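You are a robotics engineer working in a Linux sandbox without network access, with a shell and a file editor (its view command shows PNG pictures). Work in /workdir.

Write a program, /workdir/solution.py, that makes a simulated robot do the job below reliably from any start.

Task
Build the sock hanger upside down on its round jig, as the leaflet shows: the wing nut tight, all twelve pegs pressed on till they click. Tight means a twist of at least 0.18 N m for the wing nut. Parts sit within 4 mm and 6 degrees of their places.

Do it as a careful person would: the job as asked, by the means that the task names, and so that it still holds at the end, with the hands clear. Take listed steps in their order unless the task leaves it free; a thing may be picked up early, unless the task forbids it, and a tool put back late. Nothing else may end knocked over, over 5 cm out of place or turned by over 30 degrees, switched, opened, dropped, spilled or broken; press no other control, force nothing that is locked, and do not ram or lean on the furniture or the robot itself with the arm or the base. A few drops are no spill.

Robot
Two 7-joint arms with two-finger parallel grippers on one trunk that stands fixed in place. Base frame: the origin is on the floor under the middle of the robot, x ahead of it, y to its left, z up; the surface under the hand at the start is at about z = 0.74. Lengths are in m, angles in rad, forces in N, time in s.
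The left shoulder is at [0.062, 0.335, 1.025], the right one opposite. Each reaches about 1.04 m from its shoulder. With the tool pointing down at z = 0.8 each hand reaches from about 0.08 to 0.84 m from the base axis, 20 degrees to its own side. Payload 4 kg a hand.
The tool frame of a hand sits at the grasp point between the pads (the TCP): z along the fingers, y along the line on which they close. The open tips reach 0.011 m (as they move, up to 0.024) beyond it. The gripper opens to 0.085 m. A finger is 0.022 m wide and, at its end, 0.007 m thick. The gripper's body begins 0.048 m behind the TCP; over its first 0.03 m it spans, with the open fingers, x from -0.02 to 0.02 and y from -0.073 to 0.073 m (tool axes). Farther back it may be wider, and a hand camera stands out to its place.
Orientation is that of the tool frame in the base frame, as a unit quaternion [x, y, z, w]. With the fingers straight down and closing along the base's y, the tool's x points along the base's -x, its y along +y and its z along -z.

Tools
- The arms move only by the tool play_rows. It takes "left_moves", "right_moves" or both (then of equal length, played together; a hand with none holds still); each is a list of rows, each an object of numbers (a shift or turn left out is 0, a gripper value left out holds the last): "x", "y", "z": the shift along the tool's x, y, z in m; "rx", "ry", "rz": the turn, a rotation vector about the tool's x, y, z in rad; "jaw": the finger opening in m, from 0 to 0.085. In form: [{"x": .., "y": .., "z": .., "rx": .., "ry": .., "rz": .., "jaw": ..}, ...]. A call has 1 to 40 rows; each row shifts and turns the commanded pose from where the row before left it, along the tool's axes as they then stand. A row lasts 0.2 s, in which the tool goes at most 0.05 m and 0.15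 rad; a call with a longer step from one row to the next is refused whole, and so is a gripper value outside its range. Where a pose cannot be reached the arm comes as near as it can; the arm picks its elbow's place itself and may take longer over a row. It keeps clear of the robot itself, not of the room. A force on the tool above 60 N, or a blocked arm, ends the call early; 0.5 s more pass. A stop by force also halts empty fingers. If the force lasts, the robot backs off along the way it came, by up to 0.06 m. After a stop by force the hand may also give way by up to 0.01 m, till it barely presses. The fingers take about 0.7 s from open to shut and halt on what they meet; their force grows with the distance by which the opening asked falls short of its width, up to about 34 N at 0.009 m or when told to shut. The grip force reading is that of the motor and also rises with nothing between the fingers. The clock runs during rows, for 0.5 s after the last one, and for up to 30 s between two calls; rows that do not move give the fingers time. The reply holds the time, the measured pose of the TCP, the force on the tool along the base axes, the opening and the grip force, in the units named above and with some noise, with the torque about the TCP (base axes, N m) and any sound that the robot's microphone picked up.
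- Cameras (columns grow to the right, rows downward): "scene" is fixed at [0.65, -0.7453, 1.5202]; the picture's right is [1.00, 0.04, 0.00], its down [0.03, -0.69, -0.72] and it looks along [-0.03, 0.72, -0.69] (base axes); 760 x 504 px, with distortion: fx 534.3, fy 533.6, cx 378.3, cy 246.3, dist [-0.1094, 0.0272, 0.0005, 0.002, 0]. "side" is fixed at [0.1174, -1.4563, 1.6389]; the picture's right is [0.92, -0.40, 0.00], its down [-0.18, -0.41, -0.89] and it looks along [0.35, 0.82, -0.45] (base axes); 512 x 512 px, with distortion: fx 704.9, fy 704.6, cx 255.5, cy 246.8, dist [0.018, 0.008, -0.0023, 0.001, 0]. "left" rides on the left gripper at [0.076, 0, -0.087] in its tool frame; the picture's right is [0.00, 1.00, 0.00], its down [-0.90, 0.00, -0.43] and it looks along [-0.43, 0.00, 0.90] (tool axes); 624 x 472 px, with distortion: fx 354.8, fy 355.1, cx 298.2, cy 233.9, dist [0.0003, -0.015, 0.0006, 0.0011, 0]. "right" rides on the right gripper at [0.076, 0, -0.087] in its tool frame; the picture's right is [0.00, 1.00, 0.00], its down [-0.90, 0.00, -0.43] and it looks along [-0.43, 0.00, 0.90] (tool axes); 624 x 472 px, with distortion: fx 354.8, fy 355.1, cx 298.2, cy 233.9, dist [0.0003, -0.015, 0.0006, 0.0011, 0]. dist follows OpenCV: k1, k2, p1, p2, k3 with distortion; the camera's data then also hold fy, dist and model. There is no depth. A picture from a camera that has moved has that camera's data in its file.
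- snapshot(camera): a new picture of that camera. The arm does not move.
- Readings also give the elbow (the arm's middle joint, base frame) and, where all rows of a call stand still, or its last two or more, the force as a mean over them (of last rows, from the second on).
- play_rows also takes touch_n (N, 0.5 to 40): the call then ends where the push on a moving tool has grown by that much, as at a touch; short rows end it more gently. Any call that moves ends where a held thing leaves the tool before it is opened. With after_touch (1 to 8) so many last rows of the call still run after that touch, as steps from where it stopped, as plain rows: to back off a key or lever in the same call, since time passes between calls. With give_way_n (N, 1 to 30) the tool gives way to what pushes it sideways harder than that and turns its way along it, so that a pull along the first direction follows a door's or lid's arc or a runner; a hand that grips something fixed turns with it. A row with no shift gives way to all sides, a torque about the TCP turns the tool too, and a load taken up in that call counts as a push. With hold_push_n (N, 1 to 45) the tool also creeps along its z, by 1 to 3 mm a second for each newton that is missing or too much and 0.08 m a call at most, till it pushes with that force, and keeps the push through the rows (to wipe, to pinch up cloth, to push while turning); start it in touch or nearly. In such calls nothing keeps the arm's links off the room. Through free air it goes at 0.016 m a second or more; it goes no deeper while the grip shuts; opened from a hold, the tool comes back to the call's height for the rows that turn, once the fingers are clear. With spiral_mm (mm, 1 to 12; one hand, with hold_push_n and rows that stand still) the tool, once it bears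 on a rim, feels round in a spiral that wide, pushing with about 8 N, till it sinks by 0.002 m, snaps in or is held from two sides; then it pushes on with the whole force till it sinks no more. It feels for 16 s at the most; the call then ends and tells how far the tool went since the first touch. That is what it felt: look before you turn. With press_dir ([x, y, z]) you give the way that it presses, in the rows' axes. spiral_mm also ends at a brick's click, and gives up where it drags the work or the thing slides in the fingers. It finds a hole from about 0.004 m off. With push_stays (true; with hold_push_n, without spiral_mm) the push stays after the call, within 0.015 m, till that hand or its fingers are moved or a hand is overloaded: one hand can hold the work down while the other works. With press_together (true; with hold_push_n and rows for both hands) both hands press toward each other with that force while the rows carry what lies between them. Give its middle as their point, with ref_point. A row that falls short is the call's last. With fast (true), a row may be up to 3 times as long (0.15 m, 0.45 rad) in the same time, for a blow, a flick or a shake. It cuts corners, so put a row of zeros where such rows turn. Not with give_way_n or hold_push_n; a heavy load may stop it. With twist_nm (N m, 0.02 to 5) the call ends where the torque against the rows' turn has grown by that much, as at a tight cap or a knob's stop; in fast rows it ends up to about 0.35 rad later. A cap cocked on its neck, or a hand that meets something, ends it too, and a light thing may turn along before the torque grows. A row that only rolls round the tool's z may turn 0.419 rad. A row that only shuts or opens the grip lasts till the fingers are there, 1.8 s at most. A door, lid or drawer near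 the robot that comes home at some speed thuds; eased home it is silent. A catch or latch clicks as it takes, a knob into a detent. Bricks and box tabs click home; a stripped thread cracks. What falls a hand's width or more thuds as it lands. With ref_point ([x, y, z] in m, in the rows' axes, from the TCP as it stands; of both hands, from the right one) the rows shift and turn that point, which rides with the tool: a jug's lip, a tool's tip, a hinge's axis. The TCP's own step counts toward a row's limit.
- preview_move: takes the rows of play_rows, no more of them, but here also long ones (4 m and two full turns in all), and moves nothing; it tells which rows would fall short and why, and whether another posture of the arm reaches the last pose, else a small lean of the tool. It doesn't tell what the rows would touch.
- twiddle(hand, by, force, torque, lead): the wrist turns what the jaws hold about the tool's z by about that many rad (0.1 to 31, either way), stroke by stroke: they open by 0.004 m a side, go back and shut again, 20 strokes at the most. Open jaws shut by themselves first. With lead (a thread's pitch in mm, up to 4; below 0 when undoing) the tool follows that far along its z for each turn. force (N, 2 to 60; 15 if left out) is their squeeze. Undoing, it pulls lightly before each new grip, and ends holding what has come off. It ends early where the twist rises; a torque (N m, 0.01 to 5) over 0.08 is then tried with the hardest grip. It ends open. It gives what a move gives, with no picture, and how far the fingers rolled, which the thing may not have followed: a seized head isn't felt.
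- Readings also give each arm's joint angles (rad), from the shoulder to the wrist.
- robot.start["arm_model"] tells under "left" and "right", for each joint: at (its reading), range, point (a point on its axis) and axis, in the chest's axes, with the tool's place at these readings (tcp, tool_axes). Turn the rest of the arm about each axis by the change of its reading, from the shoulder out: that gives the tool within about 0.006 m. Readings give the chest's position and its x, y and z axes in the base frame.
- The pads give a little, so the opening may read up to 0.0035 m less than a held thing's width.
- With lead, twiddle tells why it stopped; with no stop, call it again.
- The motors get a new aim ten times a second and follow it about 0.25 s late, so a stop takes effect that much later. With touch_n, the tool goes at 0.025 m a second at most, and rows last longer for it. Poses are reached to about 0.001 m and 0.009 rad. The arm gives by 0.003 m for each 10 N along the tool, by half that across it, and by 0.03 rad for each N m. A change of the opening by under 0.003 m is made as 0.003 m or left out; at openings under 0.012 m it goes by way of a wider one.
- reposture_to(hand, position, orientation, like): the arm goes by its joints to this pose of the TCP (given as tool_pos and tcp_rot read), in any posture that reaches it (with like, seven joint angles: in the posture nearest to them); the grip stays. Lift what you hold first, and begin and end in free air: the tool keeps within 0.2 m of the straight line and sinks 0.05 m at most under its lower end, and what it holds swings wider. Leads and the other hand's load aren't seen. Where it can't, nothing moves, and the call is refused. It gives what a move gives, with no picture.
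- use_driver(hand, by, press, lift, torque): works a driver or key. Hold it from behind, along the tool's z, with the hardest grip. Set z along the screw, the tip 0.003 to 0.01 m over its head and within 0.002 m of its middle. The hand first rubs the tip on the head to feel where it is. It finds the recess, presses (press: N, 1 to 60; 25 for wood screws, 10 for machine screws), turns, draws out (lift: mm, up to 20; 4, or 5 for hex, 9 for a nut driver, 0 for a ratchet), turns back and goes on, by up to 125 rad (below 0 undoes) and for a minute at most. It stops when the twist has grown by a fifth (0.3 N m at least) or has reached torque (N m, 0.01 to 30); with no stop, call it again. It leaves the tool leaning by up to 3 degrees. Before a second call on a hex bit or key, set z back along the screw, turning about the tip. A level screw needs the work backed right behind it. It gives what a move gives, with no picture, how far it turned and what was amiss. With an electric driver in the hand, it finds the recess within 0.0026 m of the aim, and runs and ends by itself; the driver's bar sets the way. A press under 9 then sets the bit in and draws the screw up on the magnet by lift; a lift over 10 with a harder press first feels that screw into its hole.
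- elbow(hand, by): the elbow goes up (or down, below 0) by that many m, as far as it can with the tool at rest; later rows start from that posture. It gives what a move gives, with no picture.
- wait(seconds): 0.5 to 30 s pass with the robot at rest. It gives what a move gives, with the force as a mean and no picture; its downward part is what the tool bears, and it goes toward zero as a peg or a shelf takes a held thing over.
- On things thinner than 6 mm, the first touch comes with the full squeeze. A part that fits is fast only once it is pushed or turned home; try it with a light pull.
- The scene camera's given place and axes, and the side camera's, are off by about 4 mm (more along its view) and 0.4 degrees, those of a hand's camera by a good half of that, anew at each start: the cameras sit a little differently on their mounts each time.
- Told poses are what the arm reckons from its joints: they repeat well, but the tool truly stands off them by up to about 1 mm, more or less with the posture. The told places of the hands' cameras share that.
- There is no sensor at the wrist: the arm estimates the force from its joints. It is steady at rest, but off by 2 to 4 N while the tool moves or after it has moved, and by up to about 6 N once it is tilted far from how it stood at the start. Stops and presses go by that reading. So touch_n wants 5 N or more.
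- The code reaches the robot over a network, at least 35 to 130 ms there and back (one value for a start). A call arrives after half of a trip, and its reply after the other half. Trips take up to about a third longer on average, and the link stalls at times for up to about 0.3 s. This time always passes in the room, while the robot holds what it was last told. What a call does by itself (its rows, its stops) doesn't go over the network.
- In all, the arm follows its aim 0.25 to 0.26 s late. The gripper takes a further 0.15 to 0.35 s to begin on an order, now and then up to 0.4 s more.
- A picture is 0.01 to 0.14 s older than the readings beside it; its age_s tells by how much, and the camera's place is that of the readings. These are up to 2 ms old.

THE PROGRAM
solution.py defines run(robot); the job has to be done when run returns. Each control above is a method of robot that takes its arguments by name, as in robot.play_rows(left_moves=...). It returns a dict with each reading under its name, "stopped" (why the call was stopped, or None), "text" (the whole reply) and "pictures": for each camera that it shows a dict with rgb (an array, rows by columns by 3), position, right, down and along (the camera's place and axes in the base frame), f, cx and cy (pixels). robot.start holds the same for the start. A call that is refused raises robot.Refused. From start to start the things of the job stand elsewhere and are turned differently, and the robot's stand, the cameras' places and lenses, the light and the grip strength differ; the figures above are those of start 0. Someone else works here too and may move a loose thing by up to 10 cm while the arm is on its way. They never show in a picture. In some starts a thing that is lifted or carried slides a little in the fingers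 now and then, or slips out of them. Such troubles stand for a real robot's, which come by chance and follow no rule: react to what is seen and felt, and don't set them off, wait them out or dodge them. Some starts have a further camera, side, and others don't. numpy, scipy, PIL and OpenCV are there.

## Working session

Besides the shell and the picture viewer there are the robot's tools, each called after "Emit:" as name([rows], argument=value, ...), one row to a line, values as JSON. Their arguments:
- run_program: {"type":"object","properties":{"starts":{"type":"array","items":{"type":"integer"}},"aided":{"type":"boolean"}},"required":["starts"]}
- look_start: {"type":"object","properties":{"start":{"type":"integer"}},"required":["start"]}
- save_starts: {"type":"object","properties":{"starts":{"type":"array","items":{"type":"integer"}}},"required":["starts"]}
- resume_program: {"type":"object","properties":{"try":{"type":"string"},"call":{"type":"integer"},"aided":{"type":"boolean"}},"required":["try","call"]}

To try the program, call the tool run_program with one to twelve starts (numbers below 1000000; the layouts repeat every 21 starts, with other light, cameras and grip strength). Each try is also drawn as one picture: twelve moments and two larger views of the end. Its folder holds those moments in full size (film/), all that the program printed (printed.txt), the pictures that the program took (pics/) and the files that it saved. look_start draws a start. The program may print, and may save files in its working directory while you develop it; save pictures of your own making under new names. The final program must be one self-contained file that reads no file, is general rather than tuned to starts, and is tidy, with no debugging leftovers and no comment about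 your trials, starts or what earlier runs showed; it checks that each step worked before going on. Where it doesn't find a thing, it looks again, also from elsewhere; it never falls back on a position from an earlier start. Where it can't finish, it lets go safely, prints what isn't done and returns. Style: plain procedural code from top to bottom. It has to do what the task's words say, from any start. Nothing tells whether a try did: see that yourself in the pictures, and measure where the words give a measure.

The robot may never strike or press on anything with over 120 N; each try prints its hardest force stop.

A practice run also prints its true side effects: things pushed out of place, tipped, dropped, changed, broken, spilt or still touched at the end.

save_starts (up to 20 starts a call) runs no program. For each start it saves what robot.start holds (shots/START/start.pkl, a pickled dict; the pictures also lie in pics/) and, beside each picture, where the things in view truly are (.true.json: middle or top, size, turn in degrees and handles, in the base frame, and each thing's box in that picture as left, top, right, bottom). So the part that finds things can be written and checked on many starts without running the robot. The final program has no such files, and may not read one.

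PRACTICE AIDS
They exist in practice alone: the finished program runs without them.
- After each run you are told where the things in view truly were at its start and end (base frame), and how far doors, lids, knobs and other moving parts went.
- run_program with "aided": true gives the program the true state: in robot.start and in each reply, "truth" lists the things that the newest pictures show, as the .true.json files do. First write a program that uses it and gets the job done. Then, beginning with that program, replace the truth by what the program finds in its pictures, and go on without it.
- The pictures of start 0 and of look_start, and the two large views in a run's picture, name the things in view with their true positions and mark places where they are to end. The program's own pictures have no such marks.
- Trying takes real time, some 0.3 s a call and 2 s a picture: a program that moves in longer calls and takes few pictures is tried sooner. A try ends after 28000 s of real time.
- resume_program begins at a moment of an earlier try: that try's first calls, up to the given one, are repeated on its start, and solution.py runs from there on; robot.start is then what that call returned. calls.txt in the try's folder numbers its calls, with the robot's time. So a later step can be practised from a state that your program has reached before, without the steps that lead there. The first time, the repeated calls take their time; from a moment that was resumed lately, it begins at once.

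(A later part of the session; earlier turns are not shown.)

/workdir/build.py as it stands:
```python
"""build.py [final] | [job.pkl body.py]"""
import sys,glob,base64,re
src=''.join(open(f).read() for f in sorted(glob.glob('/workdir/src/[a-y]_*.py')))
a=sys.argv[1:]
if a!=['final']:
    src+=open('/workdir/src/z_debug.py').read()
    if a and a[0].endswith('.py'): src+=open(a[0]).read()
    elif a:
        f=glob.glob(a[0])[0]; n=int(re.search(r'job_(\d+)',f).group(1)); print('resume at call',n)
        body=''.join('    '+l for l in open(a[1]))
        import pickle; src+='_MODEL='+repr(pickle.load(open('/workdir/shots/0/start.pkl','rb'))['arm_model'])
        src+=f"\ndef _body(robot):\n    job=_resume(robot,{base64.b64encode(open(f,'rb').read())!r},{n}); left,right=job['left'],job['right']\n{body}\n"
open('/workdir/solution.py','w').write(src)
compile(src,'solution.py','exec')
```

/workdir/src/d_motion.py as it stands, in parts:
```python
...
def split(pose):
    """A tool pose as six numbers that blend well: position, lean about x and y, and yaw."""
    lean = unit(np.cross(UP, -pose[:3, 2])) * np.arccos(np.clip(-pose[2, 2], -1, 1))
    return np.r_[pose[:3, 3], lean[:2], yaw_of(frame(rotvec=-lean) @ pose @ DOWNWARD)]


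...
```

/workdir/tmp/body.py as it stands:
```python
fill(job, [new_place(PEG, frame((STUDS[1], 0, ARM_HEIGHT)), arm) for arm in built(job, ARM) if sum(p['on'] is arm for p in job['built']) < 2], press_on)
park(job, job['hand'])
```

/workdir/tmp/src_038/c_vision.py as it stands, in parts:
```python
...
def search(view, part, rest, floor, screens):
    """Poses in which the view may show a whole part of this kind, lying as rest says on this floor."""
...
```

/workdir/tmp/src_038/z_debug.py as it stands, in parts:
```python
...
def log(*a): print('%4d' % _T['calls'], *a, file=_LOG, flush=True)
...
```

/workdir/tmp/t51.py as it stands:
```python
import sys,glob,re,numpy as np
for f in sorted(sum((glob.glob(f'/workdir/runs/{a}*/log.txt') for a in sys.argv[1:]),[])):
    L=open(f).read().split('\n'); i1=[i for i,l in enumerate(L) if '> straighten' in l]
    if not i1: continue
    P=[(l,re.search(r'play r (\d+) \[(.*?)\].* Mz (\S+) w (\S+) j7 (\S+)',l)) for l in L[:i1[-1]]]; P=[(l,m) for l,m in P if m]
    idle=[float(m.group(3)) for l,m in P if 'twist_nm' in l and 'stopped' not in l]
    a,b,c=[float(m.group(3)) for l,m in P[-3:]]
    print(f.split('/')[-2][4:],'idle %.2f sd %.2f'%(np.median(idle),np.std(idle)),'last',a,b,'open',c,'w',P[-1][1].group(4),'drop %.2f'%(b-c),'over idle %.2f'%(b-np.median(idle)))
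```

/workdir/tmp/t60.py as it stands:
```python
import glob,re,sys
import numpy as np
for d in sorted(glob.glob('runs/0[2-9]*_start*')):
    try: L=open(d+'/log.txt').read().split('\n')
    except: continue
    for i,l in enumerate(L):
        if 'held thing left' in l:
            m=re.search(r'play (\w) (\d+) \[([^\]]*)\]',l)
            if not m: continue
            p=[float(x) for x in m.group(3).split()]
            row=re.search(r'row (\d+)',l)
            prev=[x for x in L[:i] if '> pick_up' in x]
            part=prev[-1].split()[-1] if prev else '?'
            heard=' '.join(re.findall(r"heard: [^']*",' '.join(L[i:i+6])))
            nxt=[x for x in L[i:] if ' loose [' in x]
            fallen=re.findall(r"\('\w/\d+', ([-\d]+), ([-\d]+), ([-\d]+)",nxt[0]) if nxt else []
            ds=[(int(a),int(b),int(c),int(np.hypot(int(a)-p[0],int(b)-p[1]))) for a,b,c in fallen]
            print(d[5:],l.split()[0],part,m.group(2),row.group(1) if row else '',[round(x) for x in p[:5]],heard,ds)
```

Emit:
run_program(starts=[98,99,100,101,102,103,104,105,106,107,113,114])

```text
start 98: the program ran to its end; ended at 1390 s after 757 calls; force stops 0; side effects: none; picture: runs/041_start98/film.png
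truly, at the start (base frame, m): hanger arm middle [0.542, 0.323, 0.75], turned 88.0 degrees; hanger arm middle [0.582, 0.169, 0.75], turned 101.0 degrees; hanger arm middle [0.609, 0.32, 0.75], turned 71.0 degrees; hanger arm middle [0.683, 0.252, 0.75], turned 96.0 degrees; hanger arm middle [0.862, 0.148, 0.75], turned 59.0 degrees; hanger arm middle [0.742, 0.255, 0.75], turned 107.0 degrees; hub cover middle [0.766, -0.198, 0.744], turned -98.0 degrees; hanger peg middle [0.555, -0.218, 0.784], turned -90.0 degrees; hanger peg middle [0.555, -0.266, 0.784], turned -90.0 degrees; hanger peg middle [0.555, -0.314, 0.784], turned -90.0 degrees; hanger peg middle [0.555, -0.362, 0.784], turned -90.0 degrees; hanger peg middle [0.61, -0.218, 0.784], turned -90.0 degrees; hanger peg middle [0.61, -0.266, 0.784], turned -90.0 degrees; hanger peg middle [0.61, -0.314, 0.784], turned -90.0 degrees; hanger peg middle [0.61, -0.362, 0.784], turned -90.0 degrees; hanger peg middle [0.665, -0.218, 0.784], turned -90.0 degrees
truly, at the end (base frame, m): hanger arm middle [0.755, 0.044, 0.833], turned 31.0 degrees; hanger arm middle [0.684, 0.083, 0.833], turned 91.0 degrees; hanger arm middle [0.757, -0.038, 0.833], turned -29.0 degrees; hanger arm middle [0.615, -0.041, 0.833], turned -149.0 degrees; hanger arm middle [0.686, -0.081, 0.833], turned -89.0 degrees; hanger arm middle [0.614, 0.041, 0.833], turned 151.0 degrees; hub cover middle [0.685, 0.001, 0.838], turned -12.0 degrees; hanger peg middle [0.684, 0.085, 0.868], turned 91.0 degrees; hanger peg middle [0.613, -0.042, 0.868], turned -149.0 degrees; hanger peg middle [0.682, 0.137, 0.868], turned -88.0 degrees; hanger peg middle [0.568, -0.069, 0.868], turned 31.0 degrees; hanger peg middle [0.758, -0.039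, 0.868], turned 152.0 degrees; hanger peg middle [0.612, 0.042, 0.868], turned -28.0 degrees; hanger peg middle [0.804, -0.064, 0.868], turned -29.0 degrees; hanger peg middle [0.566, 0.067, 0.868], turned -29.0 degrees; hanger peg middle [0.757, 0.045, 0.868], turned -148.0 degrees

start 99: the program ran to its end; ended at 1134 s after 631 calls; force stops 0; side effects: none; picture: runs/041_start99/film.png
truly, at the start (base frame, m): hanger arm middle [0.514, 0.293, 0.75], turned 95.0 degrees; hanger arm middle [0.578, 0.218, 0.75], turned 79.0 degrees; hanger arm middle [0.627, 0.262, 0.75], turned 94.0 degrees; hanger arm middle [0.666, 0.241, 0.75], turned 88.0 degrees; hanger arm middle [0.731, 0.251, 0.75], turned 86.0 degrees; hanger arm middle [0.767, 0.256, 0.75], turned 91.0 degrees; hub cover middle [0.859, -0.241, 0.744], turned -87.0 degrees; hanger peg middle [0.555, -0.218, 0.784], turned -90.0 degrees; hanger peg middle [0.555, -0.266, 0.784], turned -90.0 degrees; hanger peg middle [0.555, -0.314, 0.784], turned -90.0 degrees; hanger peg middle [0.555, -0.362, 0.784], turned -90.0 degrees; hanger peg middle [0.61, -0.218, 0.784], turned -90.0 degrees; hanger peg middle [0.61, -0.266, 0.784], turned -90.0 degrees; hanger peg middle [0.61, -0.314, 0.784], turned -90.0 degrees; hanger peg middle [0.61, -0.362, 0.784], turned -90.0 degrees; hanger peg middle [0.665, -0.218, 0.784], turned -90.0 degrees
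truly, at the end (base frame, m): hanger arm middle [0.754, -0.044, 0.833], turned -34.0 degrees; hanger arm middle [0.611, -0.034, 0.833], turned -155.0 degrees; hanger arm middle [0.759, 0.037, 0.833], turned 26.0 degrees; hanger arm middle [0.691, 0.083, 0.833], turned 86.0 degrees; hanger arm middle [0.617, 0.047, 0.833], turned 146.0 degrees; hanger arm middle [0.68, -0.081, 0.833], turned -93.0 degrees; hub cover middle [0.685, 0.001, 0.838], turned -57.0 degrees; hanger peg middle [0.755, -0.045, 0.868], turned 145.0 degrees; hanger peg middle [0.609, -0.035, 0.868], turned -154.0 degrees; hanger peg middle [0.798, -0.074, 0.868], turned -35.0 degrees; hanger peg middle [0.562, -0.058, 0.868], turned -154.0 degrees; hanger peg middle [0.691, 0.085, 0.868], turned -94.0 degrees; hanger peg middle [0.68, -0.083, 0.868], turned -94.0 degrees; hanger peg middle [0.695, 0.136, 0.868], turned -93.0 degrees; hanger peg middle [0.677, -0.135, 0.868], turned 87.0 degrees; hanger peg middle [0.761, 0.038, 0.868], turned 26.0 degrees

start 100: the program ran to its end; ended at 1301 s after 718 calls; force stops 0; side effects: none; picture: runs/041_start100/film.png
truly, at the start (base frame, m): hanger arm middle [0.534, 0.286, 0.75], turned 82.0 degrees; hanger arm middle [0.58, 0.286, 0.75], turned 93.0 degrees; hanger arm middle [0.625, 0.243, 0.75], turned 81.0 degrees; hanger arm middle [0.681, 0.277, 0.75], turned 98.0 degrees; hanger arm middle [0.731, 0.205, 0.75], turned 85.0 degrees; hanger arm middle [0.861, 0.241, 0.75], turned 121.0 degrees; hub cover middle [0.822, -0.204, 0.744], turned -99.0 degrees; hanger peg middle [0.555, -0.218, 0.784], turned -90.0 degrees; hanger peg middle [0.555, -0.266, 0.784], turned -90.0 degrees; hanger peg middle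 [0.555, -0.314, 0.784], turned -90.0 degrees; hanger peg middle [0.555, -0.362, 0.784], turned -90.0 degrees; hanger peg middle [0.61, -0.218, 0.784], turned -90.0 degrees; hanger peg middle [0.61, -0.266, 0.784], turned -90.0 degrees; hanger peg middle [0.61, -0.314, 0.784], turned -90.0 degrees; hanger peg middle [0.61, -0.362, 0.784], turned -90.0 degrees; hanger peg middle [0.665, -0.218, 0.784], turned -90.0 degrees
truly, at the end (base frame, m): hanger arm middle [0.757, 0.038, 0.833], turned 27.0 degrees; hanger arm middle [0.754, -0.044, 0.833], turned -32.0 degrees; hanger arm middle [0.613, -0.039, 0.833], turned -152.0 degrees; hanger arm middle [0.615, 0.044, 0.833], turned 148.0 degrees; hanger arm middle [0.688, 0.082, 0.833], turned 88.0 degrees; hanger arm middle [0.681, -0.082, 0.833], turned -93.0 degrees; hub cover middle [0.685, 0.0, 0.838], turned -40.0 degrees; hanger peg middle [0.756, -0.045, 0.868], turned 147.0 degrees; hanger peg middle [0.611, -0.04, 0.868], turned -152.0 degrees; hanger peg middle [0.69, 0.136, 0.868], turned -91.0 degrees; hanger peg middle [0.565, -0.064, 0.868], turned -151.0 degrees; hanger peg middle [0.688, 0.084, 0.868], turned -92.0 degrees; hanger peg middle [0.681, -0.084, 0.868], turned 86.0 degrees; hanger peg middle [0.8, -0.073, 0.868], turned -33.0 degrees; hanger peg middle [0.569, 0.072, 0.868], turned -31.0 degrees; hanger peg middle [0.759, 0.039, 0.868], turned -153.0 degrees
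loss 504;

start 101: the program ran to its end; ended at 1425 s after 765 calls; force stops 0; side effects: none; picture: runs/041_start101/film.png
truly, at the start (base frame, m): hanger arm middle [0.534, 0.227, 0.75], turned 80.0 degrees; hanger arm middle [0.592, 0.249, 0.75], turned 94.0 degrees; hanger arm middle [0.637, 0.293, 0.75], turned 85.0 degrees; hanger arm middle [0.674, 0.249, 0.75], turned 91.0 degrees; hanger arm middle [0.715, 0.302, 0.75], turned 84.0 degrees; hanger arm middle [0.846, 0.299, 0.75], turned 69.0 degrees; hub cover middle [0.775, -0.2, 0.744], turned -103.0 degrees; hanger peg middle [0.555, -0.218, 0.784], turned -90.0 degrees; hanger peg middle [0.555, -0.266, 0.784], turned -90.0 degrees; hanger peg middle [0.555, -0.314, 0.784], turned -90.0 degrees; hanger peg middle [0.555, -0.362, 0.784], turned -90.0 degrees; hanger peg middle [0.61, -0.218, 0.784], turned -90.0 degrees; hanger peg middle [0.61, -0.266, 0.784], turned -90.0 degrees; hanger peg middle [0.61, -0.314, 0.784], turned -90.0 degrees; hanger peg middle [0.61, -0.362, 0.784], turned -90.0 degrees; hanger peg middle [0.665, -0.218, 0.784], turned -90.0 degrees
truly, at the end (base frame, m): hanger arm middle [0.754, -0.042, 0.833], turned -33.0 degrees; hanger arm middle [0.69, 0.084, 0.833], turned 86.0 degrees; hanger arm middle [0.758, 0.039, 0.833], turned 26.0 degrees; hanger arm middle [0.611, -0.034, 0.833], turned -154.0 degrees; hanger arm middle [0.681, -0.08, 0.833], turned -92.0 degrees; hanger arm middle [0.617, 0.048, 0.833], turned 146.0 degrees; hub cover middle [0.685, 0.003, 0.838], turned -49.0 degrees; hanger peg middle [0.755, -0.043, 0.868], turned -33.0 degrees; hanger peg middle [0.61, -0.035, 0.868], turned -154.0 degrees; hanger peg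 middle [0.799, -0.071, 0.868], turned 146.0 degrees; hanger peg middle [0.563, -0.058, 0.868], turned 27.0 degrees; hanger peg middle [0.69, 0.086, 0.868], turned -93.0 degrees; hanger peg middle [0.681, -0.082, 0.868], turned 87.0 degrees; hanger peg middle [0.693, 0.138, 0.868], turned -93.0 degrees; hanger peg middle [0.678, -0.134, 0.868], turned 88.0 degrees; hanger peg middle [0.76, 0.039, 0.868], turned -154.0 degrees
loss 139; loss 534;

start 102: the program ran to its end; ended at 1211 s after 697 calls; force stops 0; side effects: none; picture: runs/041_start102/film.png
truly, at the start (base frame, m): hanger arm middle [0.529, 0.298, 0.75], turned 84.0 degrees; hanger arm middle [0.584, 0.292, 0.75], turned 90.0 degrees; hanger arm middle [0.621, 0.295, 0.75], turned 94.0 degrees; hanger arm middle [0.675, 0.243, 0.75], turned 83.0 degrees; hanger arm middle [0.723, 0.246, 0.75], turned 91.0 degrees; hanger arm middle [0.768, 0.252, 0.75], turned 91.0 degrees; hub cover middle [0.801, -0.236, 0.744], turned -90.0 degrees; hanger peg middle [0.555, -0.218, 0.784], turned -90.0 degrees; hanger peg middle [0.555, -0.266, 0.784], turned -90.0 degrees; hanger peg middle [0.555, -0.314, 0.784], turned -90.0 degrees; hanger peg middle [0.555, -0.362, 0.784], turned -90.0 degrees; hanger peg middle [0.61, -0.218, 0.784], turned -90.0 degrees; hanger peg middle [0.61, -0.266, 0.784], turned -90.0 degrees; hanger peg middle [0.61, -0.314, 0.784], turned -90.0 degrees; hanger peg middle [0.61, -0.362, 0.784], turned -90.0 degrees; hanger peg middle [0.665, -0.218, 0.784], turned -90.0 degrees
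truly, at the end (base frame, m): hanger arm middle [0.613, -0.036, 0.833], turned -153.0 degrees; hanger arm middle [0.69, 0.083, 0.833], turned 86.0 degrees; hanger arm middle [0.681, -0.08, 0.833], turned -93.0 degrees; hanger arm middle [0.754, -0.043, 0.833], turned -33.0 degrees; hanger arm middle [0.759, 0.038, 0.833], turned 26.0 degrees; hanger arm middle [0.617, 0.045, 0.833], turned 148.0 degrees; hub cover middle [0.685, 0.001, 0.838], turned -62.0 degrees; hanger peg middle [0.756, -0.044, 0.868], turned 146.0 degrees; hanger peg middle [0.611, -0.037, 0.868], turned 28.0 degrees; hanger peg middle [0.799, -0.073, 0.868], turned -33.0 degrees; hanger peg middle [0.565, -0.061, 0.868], turned -152.0 degrees; hanger peg middle [0.69, 0.085, 0.868], turned -92.0 degrees; hanger peg middle [0.681, -0.083, 0.868], turned 86.0 degrees; hanger peg middle [0.693, 0.137, 0.868], turned -92.0 degrees; hanger peg middle [0.678, -0.134, 0.868], turned -93.0 degrees; hanger peg middle [0.761, 0.039, 0.868], turned -154.0 degrees

start 103: the program ran to its end; ended at 1281 s after 709 calls; force stops 0; side effects: none; picture: runs/041_start103/film.png
truly, at the start (base frame, m): hanger arm middle [0.528, 0.202, 0.75], turned 102.0 degrees; hanger arm middle [0.585, 0.319, 0.75], turned 92.0 degrees; hanger arm middle [0.64, 0.288, 0.75], turned 89.0 degrees; hanger arm middle [0.689, 0.24, 0.75], turned 90.0 degrees; hanger arm middle [0.832, 0.277, 0.75], turned 109.0 degrees; hanger arm middle [0.728, 0.305, 0.75], turned 82.0 degrees; hub cover middle [0.838, -0.097, 0.744], turned -70.0 degrees; hanger peg middle [0.555, -0.218, 0.784], turned -90.0 degrees; hanger peg middle [0.555, -0.266, 0.784], turned -90.0 degrees; hanger peg middle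 [0.555, -0.314, 0.784], turned -90.0 degrees; hanger peg middle [0.555, -0.362, 0.784], turned -90.0 degrees; hanger peg middle [0.61, -0.218, 0.784], turned -90.0 degrees; hanger peg middle [0.61, -0.266, 0.784], turned -90.0 degrees; hanger peg middle [0.61, -0.314, 0.784], turned -90.0 degrees; hanger peg middle [0.61, -0.362, 0.784], turned -90.0 degrees; hanger peg middle [0.665, -0.218, 0.784], turned -90.0 degrees
truly, at the end (base frame, m): hanger arm middle [0.612, -0.037, 0.833], turned -152.0 degrees; hanger arm middle [0.681, -0.081, 0.833], turned -92.0 degrees; hanger arm middle [0.754, -0.043, 0.833], turned -32.0 degrees; hanger arm middle [0.688, 0.083, 0.833], turned 87.0 degrees; hanger arm middle [0.615, 0.045, 0.833], turned 148.0 degrees; hanger arm middle [0.757, 0.039, 0.833], turned 28.0 degrees; hub cover middle [0.684, 0.002, 0.838], turned 12.0 degrees; hanger peg middle [0.755, -0.044, 0.868], turned 148.0 degrees; hanger peg middle [0.61, -0.038, 0.868], turned -152.0 degrees; hanger peg middle [0.799, -0.071, 0.868], turned -33.0 degrees; hanger peg middle [0.564, -0.063, 0.868], turned 28.0 degrees; hanger peg middle [0.688, 0.085, 0.868], turned -92.0 degrees; hanger peg middle [0.681, -0.083, 0.868], turned 88.0 degrees; hanger peg middle [0.69, 0.137, 0.868], turned -91.0 degrees; hanger peg middle [0.679, -0.135, 0.868], turned 88.0 degrees; hanger peg middle [0.758, 0.04, 0.868], turned 28.0 degrees
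loss 141;

start 104: the program ran to its end; ended at 1227 s after 668 calls; force stops 0; side effects: none; picture: runs/041_start104/film.png
truly, at the start (base frame, m): hanger arm middle [0.541, 0.209, 0.75], turned 86.0 degrees; hanger arm middle [0.585, 0.233, 0.75], turned 83.0 degrees; hanger arm middle [0.636, 0.255, 0.75], turned 96.0 degrees; hanger arm middle [0.685, 0.232, 0.75], turned 83.0 degrees; hanger arm middle [0.74, 0.234, 0.75], turned 86.0 degrees; hanger arm middle [0.777, 0.285, 0.75], turned 89.0 degrees; hub cover middle [0.832, -0.254, 0.744], turned -86.0 degrees; hanger peg middle [0.555, -0.218, 0.784], turned -90.0 degrees; hanger peg middle [0.555, -0.266, 0.784], turned -90.0 degrees; hanger peg middle [0.555, -0.314, 0.784], turned -90.0 degrees; hanger peg middle [0.555, -0.362, 0.784], turned -90.0 degrees; hanger peg middle [0.61, -0.218, 0.784], turned -90.0 degrees; hanger peg middle [0.61, -0.266, 0.784], turned -90.0 degrees; hanger peg middle [0.61, -0.314, 0.784], turned -90.0 degrees; hanger peg middle [0.61, -0.362, 0.784], turned -90.0 degrees; hanger peg middle [0.665, -0.218, 0.784], turned -90.0 degrees
truly, at the end (base frame, m): hanger arm middle [0.756, -0.039, 0.833], turned -30.0 degrees; hanger arm middle [0.614, 0.043, 0.833], turned 150.0 degrees; hanger arm middle [0.755, 0.043, 0.833], turned 31.0 degrees; hanger arm middle [0.684, 0.083, 0.833], turned 90.0 degrees; hanger arm middle [0.614, -0.04, 0.833], turned -150.0 degrees; hanger arm middle [0.685, -0.08, 0.833], turned -90.0 degrees; hub cover middle [0.685, 0.001, 0.838], turned -38.0 degrees; hanger peg middle [0.684, 0.085, 0.868], turned -89.0 degrees; hanger peg middle [0.612, -0.041, 0.868], turned -150.0 degrees; hanger peg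 middle [0.684, 0.137, 0.868], turned -88.0 degrees; hanger peg middle [0.567, -0.067, 0.868], turned -150.0 degrees; hanger peg middle [0.758, -0.04, 0.868], turned 150.0 degrees; hanger peg middle [0.612, 0.044, 0.868], turned 151.0 degrees; hanger peg middle [0.803, -0.066, 0.868], turned -30.0 degrees; hanger peg middle [0.567, 0.07, 0.868], turned 149.0 degrees; hanger peg middle [0.757, 0.044, 0.868], turned -149.0 degrees
loss 150;

start 105: the program ran to its end; ended at 1133 s after 613 calls; force stops 0; side effects: none; picture: runs/041_start105/film.png
truly, at the start (base frame, m): hanger arm middle [0.512, 0.276, 0.75], turned 88.0 degrees; hanger arm middle [0.566, 0.163, 0.75], turned 110.0 degrees; hanger arm middle [0.628, 0.294, 0.75], turned 83.0 degrees; hanger arm middle [0.686, 0.257, 0.75], turned 86.0 degrees; hanger arm middle [0.844, 0.207, 0.75], turned 98.0 degrees; hanger arm middle [0.788, 0.227, 0.75], turned 87.0 degrees; hub cover middle [0.765, -0.194, 0.744], turned -100.0 degrees; hanger peg middle [0.555, -0.218, 0.784], turned -90.0 degrees; hanger peg middle [0.555, -0.266, 0.784], turned -90.0 degrees; hanger peg middle [0.555, -0.314, 0.784], turned -90.0 degrees; hanger peg middle [0.555, -0.362, 0.784], turned -90.0 degrees; hanger peg middle [0.61, -0.218, 0.784], turned -90.0 degrees; hanger peg middle [0.61, -0.266, 0.784], turned -90.0 degrees; hanger peg middle [0.61, -0.314, 0.784], turned -90.0 degrees; hanger peg middle [0.61, -0.362, 0.784], turned -90.0 degrees; hanger peg middle [0.665, -0.218, 0.784], turned -90.0 degrees
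truly, at the end (base frame, m): hanger arm middle [0.758, 0.037, 0.833], turned 27.0 degrees; hanger arm middle [0.688, 0.081, 0.833], turned 88.0 degrees; hanger arm middle [0.755, -0.044, 0.833], turned -32.0 degrees; hanger arm middle [0.612, -0.038, 0.833], turned -153.0 degrees; hanger arm middle [0.615, 0.043, 0.833], turned 149.0 degrees; hanger arm middle [0.682, -0.082, 0.833], turned -93.0 degrees; hub cover middle [0.685, -0.001, 0.838], turned -15.0 degrees; hanger peg middle [0.756, -0.045, 0.868], turned 148.0 degrees; hanger peg middle [0.61, -0.039, 0.868], turned -153.0 degrees; hanger peg middle [0.801, -0.072, 0.868], turned 148.0 degrees; hanger peg middle [0.564, -0.062, 0.868], turned 26.0 degrees; hanger peg middle [0.688, 0.083, 0.868], turned -91.0 degrees; hanger peg middle [0.682, -0.084, 0.868], turned -93.0 degrees; hanger peg middle [0.69, 0.135, 0.868], turned 88.0 degrees; hanger peg middle [0.679, -0.136, 0.868], turned 87.0 degrees; hanger peg middle [0.76, 0.038, 0.868], turned 27.0 degrees
loss 119;

start 106: the program ran to its end; ended at 1495 s after 773 calls; force stops 0; side effects: none; picture: runs/041_start106/film.png
truly, at the start (base frame, m): hanger arm middle [0.53, 0.277, 0.75], turned 83.0 degrees; hanger arm middle [0.592, 0.237, 0.75], turned 93.0 degrees; hanger arm middle [0.631, 0.308, 0.75], turned 84.0 degrees; hanger arm middle [0.688, 0.231, 0.75], turned 87.0 degrees; hanger arm middle [0.723, 0.25, 0.75], turned 89.0 degrees; hanger arm middle [0.778, 0.25, 0.75], turned 89.0 degrees; hub cover middle [0.759, -0.192, 0.744], turned -67.0 degrees; hanger peg middle [0.555, -0.218, 0.784], turned -90.0 degrees; hanger peg middle [0.555, -0.266, 0.784], turned -90.0 degrees; hanger peg middle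 [0.555, -0.314, 0.784], turned -90.0 degrees; hanger peg middle [0.555, -0.362, 0.784], turned -90.0 degrees; hanger peg middle [0.61, -0.218, 0.784], turned -90.0 degrees; hanger peg middle [0.61, -0.266, 0.784], turned -90.0 degrees; hanger peg middle [0.61, -0.314, 0.784], turned -90.0 degrees; hanger peg middle [0.61, -0.362, 0.784], turned -90.0 degrees; hanger peg middle [0.665, -0.218, 0.784], turned -90.0 degrees
truly, at the end (base frame, m): hanger arm middle [0.757, 0.042, 0.833], turned 30.0 degrees; hanger arm middle [0.615, 0.044, 0.833], turned 149.0 degrees; hanger arm middle [0.757, -0.039, 0.833], turned -29.0 degrees; hanger arm middle [0.686, 0.084, 0.833], turned 90.0 degrees; hanger arm middle [0.615, -0.038, 0.833], turned -150.0 degrees; hanger arm middle [0.685, -0.08, 0.833], turned -90.0 degrees; hub cover middle [0.685, 0.001, 0.838], turned 22.0 degrees; hanger peg middle [0.758, -0.04, 0.868], turned 150.0 degrees; hanger peg middle [0.613, -0.04, 0.868], turned -151.0 degrees; hanger peg middle [0.568, 0.071, 0.868], turned 150.0 degrees; hanger peg middle [0.685, -0.134, 0.868], turned -91.0 degrees; hanger peg middle [0.686, 0.086, 0.869], turned -90.0 degrees; hanger peg middle [0.685, -0.082, 0.868], turned 89.0 degrees; hanger peg middle [0.804, -0.065, 0.868], turned -30.0 degrees; hanger peg middle [0.687, 0.138, 0.868], turned 90.0 degrees; hanger peg middle [0.759, 0.043, 0.868], turned -151.0 degrees
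loss 148; loss 623; loss 643; loss 698;

start 107: the program ran to its end; ended at 1379 s after 687 calls; force stops 0; side effects: none; picture: runs/041_start107/film.png
truly, at the start (base frame, m): hanger arm middle [0.518, 0.228, 0.75], turned 86.0 degrees; hanger arm middle [0.573, 0.322, 0.75], turned 78.0 degrees; hanger arm middle [0.628, 0.229, 0.75], turned 94.0 degrees; hanger arm middle [0.68, 0.275, 0.75], turned 96.0 degrees; hanger arm middle [0.812, 0.186, 0.75], turned 87.0 degrees; hanger arm middle [0.754, 0.213, 0.75], turned 88.0 degrees; hub cover middle [0.838, -0.168, 0.744], turned -75.0 degrees; hanger peg middle [0.555, -0.218, 0.784], turned -90.0 degrees; hanger peg middle [0.555, -0.266, 0.784], turned -90.0 degrees; hanger peg middle [0.555, -0.314, 0.784], turned -90.0 degrees; hanger peg middle [0.555, -0.362, 0.784], turned -90.0 degrees; hanger peg middle [0.61, -0.218, 0.784], turned -90.0 degrees; hanger peg middle [0.61, -0.266, 0.784], turned -90.0 degrees; hanger peg middle [0.61, -0.314, 0.784], turned -90.0 degrees; hanger peg middle [0.61, -0.362, 0.784], turned -90.0 degrees; hanger peg middle [0.665, -0.218, 0.784], turned -90.0 degrees
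truly, at the end (base frame, m): hanger arm middle [0.756, 0.038, 0.833], turned 29.0 degrees; hanger arm middle [0.684, -0.084, 0.833], turned -91.0 degrees; hanger arm middle [0.755, -0.043, 0.833], turned -30.0 degrees; hanger arm middle [0.685, 0.08, 0.833], turned 89.0 degrees; hanger arm middle [0.614, 0.04, 0.833], turned 149.0 degrees; hanger arm middle [0.613, -0.041, 0.833], turned -151.0 degrees; hub cover middle [0.684, -0.003, 0.838], turned -113.0 degrees; hanger peg middle [0.685, 0.082, 0.868], turned 89.0 degrees; hanger peg middle [0.611, -0.042, 0.868], turned -150.0 degrees; hanger peg middle [0.686, 0.134, 0.868], turned -90.0 degrees; hanger peg middle [0.565, -0.067, 0.868], turned -151.0 degrees; hanger peg middle [0.757, -0.044, 0.868], turned 150.0 degrees; hanger peg middle [0.613, 0.041, 0.868], turned -30.0 degrees; hanger peg middle [0.802, -0.07, 0.868], turned -31.0 degrees; hanger peg middle [0.568, 0.068, 0.868], turned -30.0 degrees; hanger peg middle [0.758, 0.038, 0.868], turned 29.0 degrees
loss 604; loss 627; loss 645;

start 113: the program ran to its end; ended at 1189 s after 655 calls; force stops 0; side effects: none; picture: runs/041_start113/film.png
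truly, at the start (base frame, m): hanger arm middle [0.535, 0.233, 0.75], turned 93.0 degrees; hanger arm middle [0.581, 0.279, 0.75], turned 89.0 degrees; hanger arm middle [0.638, 0.25, 0.75], turned 90.0 degrees; hanger arm middle [0.684, 0.248, 0.75], turned 99.0 degrees; hanger arm middle [0.856, 0.159, 0.75], turned 109.0 degrees; hanger arm middle [0.758, 0.259, 0.75], turned 89.0 degrees; hub cover middle [0.819, -0.248, 0.744], turned -72.0 degrees; hanger peg middle [0.555, -0.218, 0.784], turned -90.0 degrees; hanger peg middle [0.555, -0.266, 0.784], turned -90.0 degrees; hanger peg middle [0.555, -0.314, 0.784], turned -90.0 degrees; hanger peg middle [0.555, -0.362, 0.784], turned -90.0 degrees; hanger peg middle [0.61, -0.218, 0.784], turned -90.0 degrees; hanger peg middle [0.61, -0.266, 0.784], turned -90.0 degrees; hanger peg middle [0.61, -0.314, 0.784], turned -90.0 degrees; hanger peg middle [0.61, -0.362, 0.784], turned -90.0 degrees; hanger peg middle [0.665, -0.218, 0.784], turned -90.0 degrees
truly, at the end (base frame, m): hanger arm middle [0.754, -0.043, 0.833], turned -32.0 degrees; hanger arm middle [0.758, 0.038, 0.833], turned 26.0 degrees; hanger arm middle [0.612, -0.036, 0.833], turned -153.0 degrees; hanger arm middle [0.689, 0.082, 0.833], turned 86.0 degrees; hanger arm middle [0.68, -0.081, 0.833], turned -93.0 degrees; hanger arm middle [0.616, 0.046, 0.833], turned 146.0 degrees; hub cover middle [0.685, 0.0, 0.838], turned -11.0 degrees; hanger peg middle [0.755, -0.044, 0.868], turned -33.0 degrees; hanger peg middle [0.61, -0.037, 0.868], turned -153.0 degrees; hanger peg middle [0.799, -0.072, 0.868], turned -33.0 degrees; hanger peg middle [0.563, -0.06, 0.868], turned -153.0 degrees; hanger peg middle [0.69, 0.084, 0.868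], turned -93.0 degrees; hanger peg middle [0.68, -0.083, 0.868], turned 87.0 degrees; hanger peg middle [0.693, 0.136, 0.868], turned 86.0 degrees; hanger peg middle [0.676, -0.135, 0.868], turned 86.0 degrees; hanger peg middle [0.76, 0.039, 0.868], turned -154.0 degrees
loss 139;

start 114: the program ran to its end; ended at 1195 s after 657 calls; force stops 0; side effects: none; picture: runs/041_start114/film.png
truly, at the start (base frame, m): hanger arm middle [0.523, 0.225, 0.75], turned 82.0 degrees; hanger arm middle [0.581, 0.253, 0.75], turned 100.0 degrees; hanger arm middle [0.63, 0.256, 0.75], turned 84.0 degrees; hanger arm middle [0.685, 0.303, 0.75], turned 95.0 degrees; hanger arm middle [0.833, 0.213, 0.75], turned 88.0 degrees; hanger arm middle [0.914, 0.22, 0.75], turned 109.0 degrees; hub cover middle [0.746, -0.211, 0.744], turned -94.0 degrees; hanger peg middle [0.555, -0.218, 0.784], turned -90.0 degrees; hanger peg middle [0.555, -0.266, 0.784], turned -90.0 degrees; hanger peg middle [0.555, -0.314, 0.784], turned -90.0 degrees; hanger peg middle [0.555, -0.362, 0.784], turned -90.0 degrees; hanger peg middle [0.61, -0.218, 0.784], turned -90.0 degrees; hanger peg middle [0.61, -0.266, 0.784], turned -90.0 degrees; hanger peg middle [0.61, -0.314, 0.784], turned -90.0 degrees; hanger peg middle [0.61, -0.362, 0.784], turned -90.0 degrees; hanger peg middle [0.665, -0.218, 0.784], turned -90.0 degrees
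truly, at the end (base frame, m): hanger arm middle [0.753, -0.045, 0.833], turned -33.0 degrees; hanger arm middle [0.612, -0.038, 0.833], turned -153.0 degrees; hanger arm middle [0.688, 0.081, 0.833], turned 88.0 degrees; hanger arm middle [0.758, 0.037, 0.833], turned 26.0 degrees; hanger arm middle [0.681, -0.082, 0.833], turned -93.0 degrees; hanger arm middle [0.616, 0.045, 0.833], turned 147.0 degrees; hub cover middle [0.684, -0.001, 0.838], turned -39.0 degrees; hanger peg middle [0.755, -0.046, 0.868], turned 147.0 degrees; hanger peg middle [0.61, -0.039, 0.868], turned -154.0 degrees; hanger peg middle [0.798, -0.074, 0.868], turned -34.0 degrees; hanger peg middle [0.563, -0.063, 0.868], turned 27.0 degrees; hanger peg middle [0.688, 0.083, 0.868], turned -92.0 degrees; hanger peg middle [0.681, -0.084, 0.868], turned 88.0 degrees; hanger peg middle [0.69, 0.135, 0.868], turned 87.0 degrees; hanger peg middle [0.678, -0.136, 0.868], turned -93.0 degrees; hanger peg middle [0.76, 0.038, 0.868], turned 26.0 degrees
```

```bash
cd /workdir && python sm.py 041 | cut -c1-330; grep -c "leant on" runs/041*/log.txt | tr '\n' ' '; grep "leant on\|REFUSED\|blocked" runs/041*/log.txt | cut -c1-250 | head; python tmp/t51.py 041; python - <<'EOF'
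import re,glob
for d in sorted(glob.glob('/workdir/runs/041_start*')):
    ys=[(float(m.group(1)),l.split()[0]) for l in open(d+'/log.txt') if (m:=re.search(r'play l .* E[-\d.]+/([-\d.]+)/',l))]
    print(d[-12:],max(ys),open(d+'/printed.txt').read().strip()[-120:])
EOF
python tmp/t60.py | grep ^041
```

```text
041_start100 W2186 ok19 snaps12/12 skew 6.5 5.7 5.2 5.9 5.6 5.2 > 0.5 0.8 0.7 -0. 0.3 -0.4 | put@152:arm put@203:nut LOSS@504(line_up peg) unlined@506 hunt@516
041_start101 W2354 ok19 snaps12/12 skew 5.2 3.5 4.4 2.9 4.3 2.1 > 0. 1. 0.1 1. 0. -0.3 | put@132:arm LOSS@139(pick_up arm ) hunt@145 LOSS@534(pick_up peg ) hunt@540
041_start102 W2057 ok19 snaps12/12 skew -0.7 -0.5 -1.9 0.2 0.1 0.5 > -0.3 0. -0.3 -0.2 0.3 0.8 | put@140:arm put@193:nut
041_start103 W2128 ok19 snaps12/12 skew -0.7 -0.5 -1.2 -0.7 -1.1 -1.1 > -0.4 0.2 -0.3 -0.2 -0. -0.3 | put@134:arm LOSS@141(pick_up arm ) hunt@147 put@173:cover put@207:nut
041_start104 W2069 ok19 snaps12/12 skew -0.7 -2. -1.6 -1.9 -1.2 -1.6 > -1.1 -1.1 -1.4 -1.1 -1.3 -1.2 | put@111:arm put@143:arm LOSS@150(pick_up arm ) hunt@156 put@204:nut
041_start105 W1898 ok19 snaps12/12 skew  0.8 -0.8 3.8 0.5 -0.9 0.5 > -0.1 -1.1 0.8 0.1 -0.4 0.8 | put@112:arm LOSS@119(pick_up arm ) hunt@125 put@152:arm put@206:nut
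041_start106 W2447 ok19 snaps12/12 skew  0.1 -0.3 0.2 0.7 0.3 -0.9 > -0. 0.1 0.3 1.3 0.8 0.3 | put@141:arm LOSS@148(pick_up arm ) hunt@154 put@202:nut LOSS@623(line_up peg) unlined@625 hunt@635 LOSS@643(pick_up peg ) put@693:peg LOSS@698(let_go) hunt@704 put@711:peg put@744:peg
041_start107 W2198 ok19 snaps12/12 skew  2.9 0.2 -0.7 -0.4 -0.6 -0.3 > 0.1 -0.4 -1. -0.1 -0.7 0.1 | put@111:arm put@143:arm LOSS@604(line_up peg) unlined@606 hunt@616 drag@622 LOSS@627(drag peg) hunt@633 put@640:peg LOSS@645(let_go) hunt@651 put@658:peg
041_start113 W2047 ok19 snaps12/12 skew -1.1 -0.9 -1.1 -0.1 -0.4 -1.8 > -1.4 -0.8 -1. 0.2 -0.4 -1.2 | put@132:arm LOSS@139(pick_up arm ) hunt@145
041_start114 W2103 ok19 snaps12/12 skew -0.1 -0.7 -1.4 -1.1 -0.6 -1. > 0.3 -0.3 -0.8 -0.7 0. -0.5 | put@114:arm put@146:arm
041_start98 W2324 ok19 snaps12/12 skew  0.1 -1.7 -1.3 -0. -0.3 -1. > -0.7 -0.8 -0.5 -0.1 -0.7 -0.7 | put@136:arm put@197:nut
041_start99 W2037 ok19 snaps12/12 skew  0.5 -0.4 -0.4 0.2 -0.2 -0.4 > 0. -0.2 -0.1 0.4 0. 0.5 | put@113:arm put@143:arm put@192:nut
runs/041_start100/log.txt:0 runs/041_start101/log.txt:0 runs/041_start102/log.txt:0 runs/041_start103/log.txt:0 runs/041_start104/log.txt:0 runs/041_start105/log.txt:0 runs/041_start106/log.txt:0 runs/041_start107/log.txt:0 runs/041_start113/log.txt:0 runs/041_start114/log.txt:0 runs/041_start98/log.txt:0 runs/041_start99/log.txt:0 start100 idle -0.07 sd 0.09 last 0.28 0.38 open 0.05 w 56.2 drop 0.33 over idle 0.45
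start101 idle -0.03 sd 0.09 last 0.36 0.37 open -0.01 w 56.0 drop 0.38 over idle 0.40
start102 idle -0.04 sd 0.08 last 0.38 0.37 open -0.03 w 55.9 drop 0.40 over idle 0.41
start103 idle -0.07 sd 0.08 last 0.44 0.4 open -0.01 w 56.0 drop 0.41 over idle 0.47
start104 idle 0.01 sd 0.10 last 0.54 0.6 open 0.07 w 56.3 drop 0.53 over idle 0.59
start105 idle 0.03 sd 0.06 last 0.38 0.43 open 0.03 w 56.0 drop 0.40 over idle 0.40
start106 idle -0.04 sd 0.09 last 0.32 0.36 open -0.16 w 55.9 drop 0.52 over idle 0.40
start107 idle -0.07 sd 0.05 last 0.29 0.4 open 0.01 w 55.9 drop 0.39 over idle 0.47
start113 idle 0.06 sd 0.08 last 0.5 0.48 open 0.08 w 56.0 drop 0.40 over idle 0.42
start114 idle 0.14 sd 0.12 last 0.57 0.62 open 0.11 w 55.9 drop 0.51 over idle 0.48
start98 idle 0.00 sd 0.06 last 0.36 0.4 open 0.0 w 55.9 drop 0.40 over idle 0.40
start99 idle 0.06 sd 0.05 last 0.55 0.57 open 0.07 w 56.5 drop 0.50 over idle 0.51
041_start100 (0.54, '157') loss 504;
041_start101 (0.44, '152') loss 139; loss 534;
041_start102 (0.43, '145') 
041_start103 (0.53, '139') loss 141;
041_start104 (0.4, '155') loss 150;
041_start105 (0.55, '157') loss 119;
041_start106 (0.48, '175') loss 148; loss 623; loss 643; loss 698;
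041_start107 (0.5, '148') loss 604; loss 627; loss 645;
041_start113 (0.53, '137') loss 139;
041_start114 (0.42, '13') 
/041_start98 (0.52, '141') 
/041_start99 (0.5, '148') 
041_start100 504 peg 13 5 [726, -264, 845, 109, -14]  []
041_start106 623 peg 8 6 [714, -306, 844, 90, -32]  [(674, -328, 751, 45), (619, -427, 741, 153)]
041_start107 604 peg 22 6 [725, -359, 845, 118, -10]  [(714, -301, 740, 59)]
```

```bash
cd /workdir && cp -r src tmp/src_041 && python build.py final && cp solution.py tmp/solution_042.py && python -c "import solution; print(solution.run)" && wc -l solution.py && grep -n "open(\|pickle\|debug\|print(\|truth\|^import\|^from" solution.py; grep -n "#" solution.py | grep -v "# ------" ; awk '{ if (length($0)>140) print FILENAME": "FNR": "length($0) }' solution.py; python -m pyflakes solution.py 2>&1 | head; python - <<'EOF'
import ast,re
s=open('/workdir/solution.py').read(); t=ast.parse(s)
names=[n.name for n in t.body if isinstance(n,(ast.FunctionDef,ast.ClassDef))]
for n in t.body:
    if isinstance(n,ast.Assign):
        names+=[x.id for tg in n.targets for x in ast.walk(tg) if isinstance(x,ast.Name)]
print('unused:',[n for n in names if len(re.findall(r'\b'+n+r'\b',s))<2])
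EOF
sed -n '/^def drag/,/^def work_on/p;/^def way_out/,/^def like_poses/p' solution.py
```

```text
<function run at 0x7f254e505da0>
1620 solution.py
6:import contextlib
7:import functools
8:import itertools
10:import cv2
11:import numpy as np
12:from scipy.ndimage import minimum_filter1d
13:from scipy.spatial.transform import Rotation
473:def footprint(body, pose, size):
506:        inside = footprint(part["body"], spin(turn) @ centred, size)
1590:        print("Not done: an arm could not be set straight on the hub.")
1617:        print(f"Stopped, because {trouble}. Not fitted: {', '.join(undone)}.")
241:# Of each kind of part: "period" is the turn after which it looks the same, "turns" are the ways in which it may sit
242:# in its place, and "rests" those in which it may lie about. "grips" are points (mm) to move it by. A fallen one is
243:# stood up by its "pinch" (point, width) and rights itself from a tilt of "slack" degrees.
311:OUTLINE_BIAS = 0.4  # pixels by which blur and glare may move a whole outline in or out
544:LEFTMOST_WRIST, LEFTMOST_ELBOW = 0.63, 0.56  # a wall runs along the table's left edge
1188:SLIDING_WAY = np.array([(0.0, 1.0)])  # a part that slides between the pads moves up or down in the picture
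1382:GIVE_WAY = 0.6 * MM  # for each newton of side force on a peg
solution.py: 1169: 143
python3.13: No module named pyflakes
unused: []
def way_out(job, hand, thing, hold, limit, margin):
    """The poses by which the hand lifts a loose thing, or None if it cannot take it so."""
    body, tool, load = thing["part"]["body"], thing["pose"] @ hold["grasp"], dict(hold, part=thing["part"])
    if not (reaches(job, hand, tool, load, limit) and way_in_is_clear(job, thing, tool, hold["opening"], margin)):
        return None
    room = min(gap_between(body, thing["pose"], other, place, 4 * MM) for other, place in obstacles(job, thing)) - MM
    outward = unit((tool[:3, 3] - job["hub"][:3, 3]) * (1, 1, 0))
    for slide, lift in [(0, 3 * MM), *itertools.product((0.02, 0.04, 0.07, 0.1), (3 * MM, 0.012, 0.025))]:
        low = [raised(tool, lift), frame(slide * outward) @ raised(tool, lift)]
        high = raised(low[1], carry_lift(job, low[1], load))
        path = blend(raised(tool, 3 * MM), low[0], step=0.01)[:-1] + blend(*low, step=0.01) + blend(low[1], high, step=0.01)
        if (is_clear(job, body, [step @ inv(hold["grasp"]) for step in path[2:]], thing, min(room, 2 * MM) if slide else room)
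                and is_clear(job, hand_shape(hold["width"]), path[::2], thing, min(margin, 2 * MM))):
            return low + [raised(low[1], 0.015)]
    return None


def like_poses(job, place):
def drag(job, hand, thing, tool, pull):
    """Presses the shut fingertips on a thing and draws it along."""
    expected = middle_of(thing)
    travel(job, hand, backed_off(job, tool), 0.0)
    if look_again(job, hand, thing) and length(middle_of(thing) - expected) < 5 * MM:
        move(job, hand, raised(tool, 2 * MM), touch_n=TOUCH)
        push = {"hold_push_n": 8, "press_dir": (-tool[2, :3]).tolist()}
        play(job, hand, [{"x": 0.0}] * 8 + rows_through(tool, [frame(pull) @ tool], 0.005), **push)
        move(job, hand, backed_off(job, hand["pose"]))
        note_loss(job, expected + pull, thing)
    job["tried"].append(tool)


def work_on(job, hand, things, places):
```

```bash
cd /workdir && wc -l solution.py && cmp solution.py tmp/solution_042.py && python -c "import solution; print('ok')" && grep -n "open(\|pickle\|imwrite\|truth" solution.py | head
```

```text
1620 solution.py
ok
```

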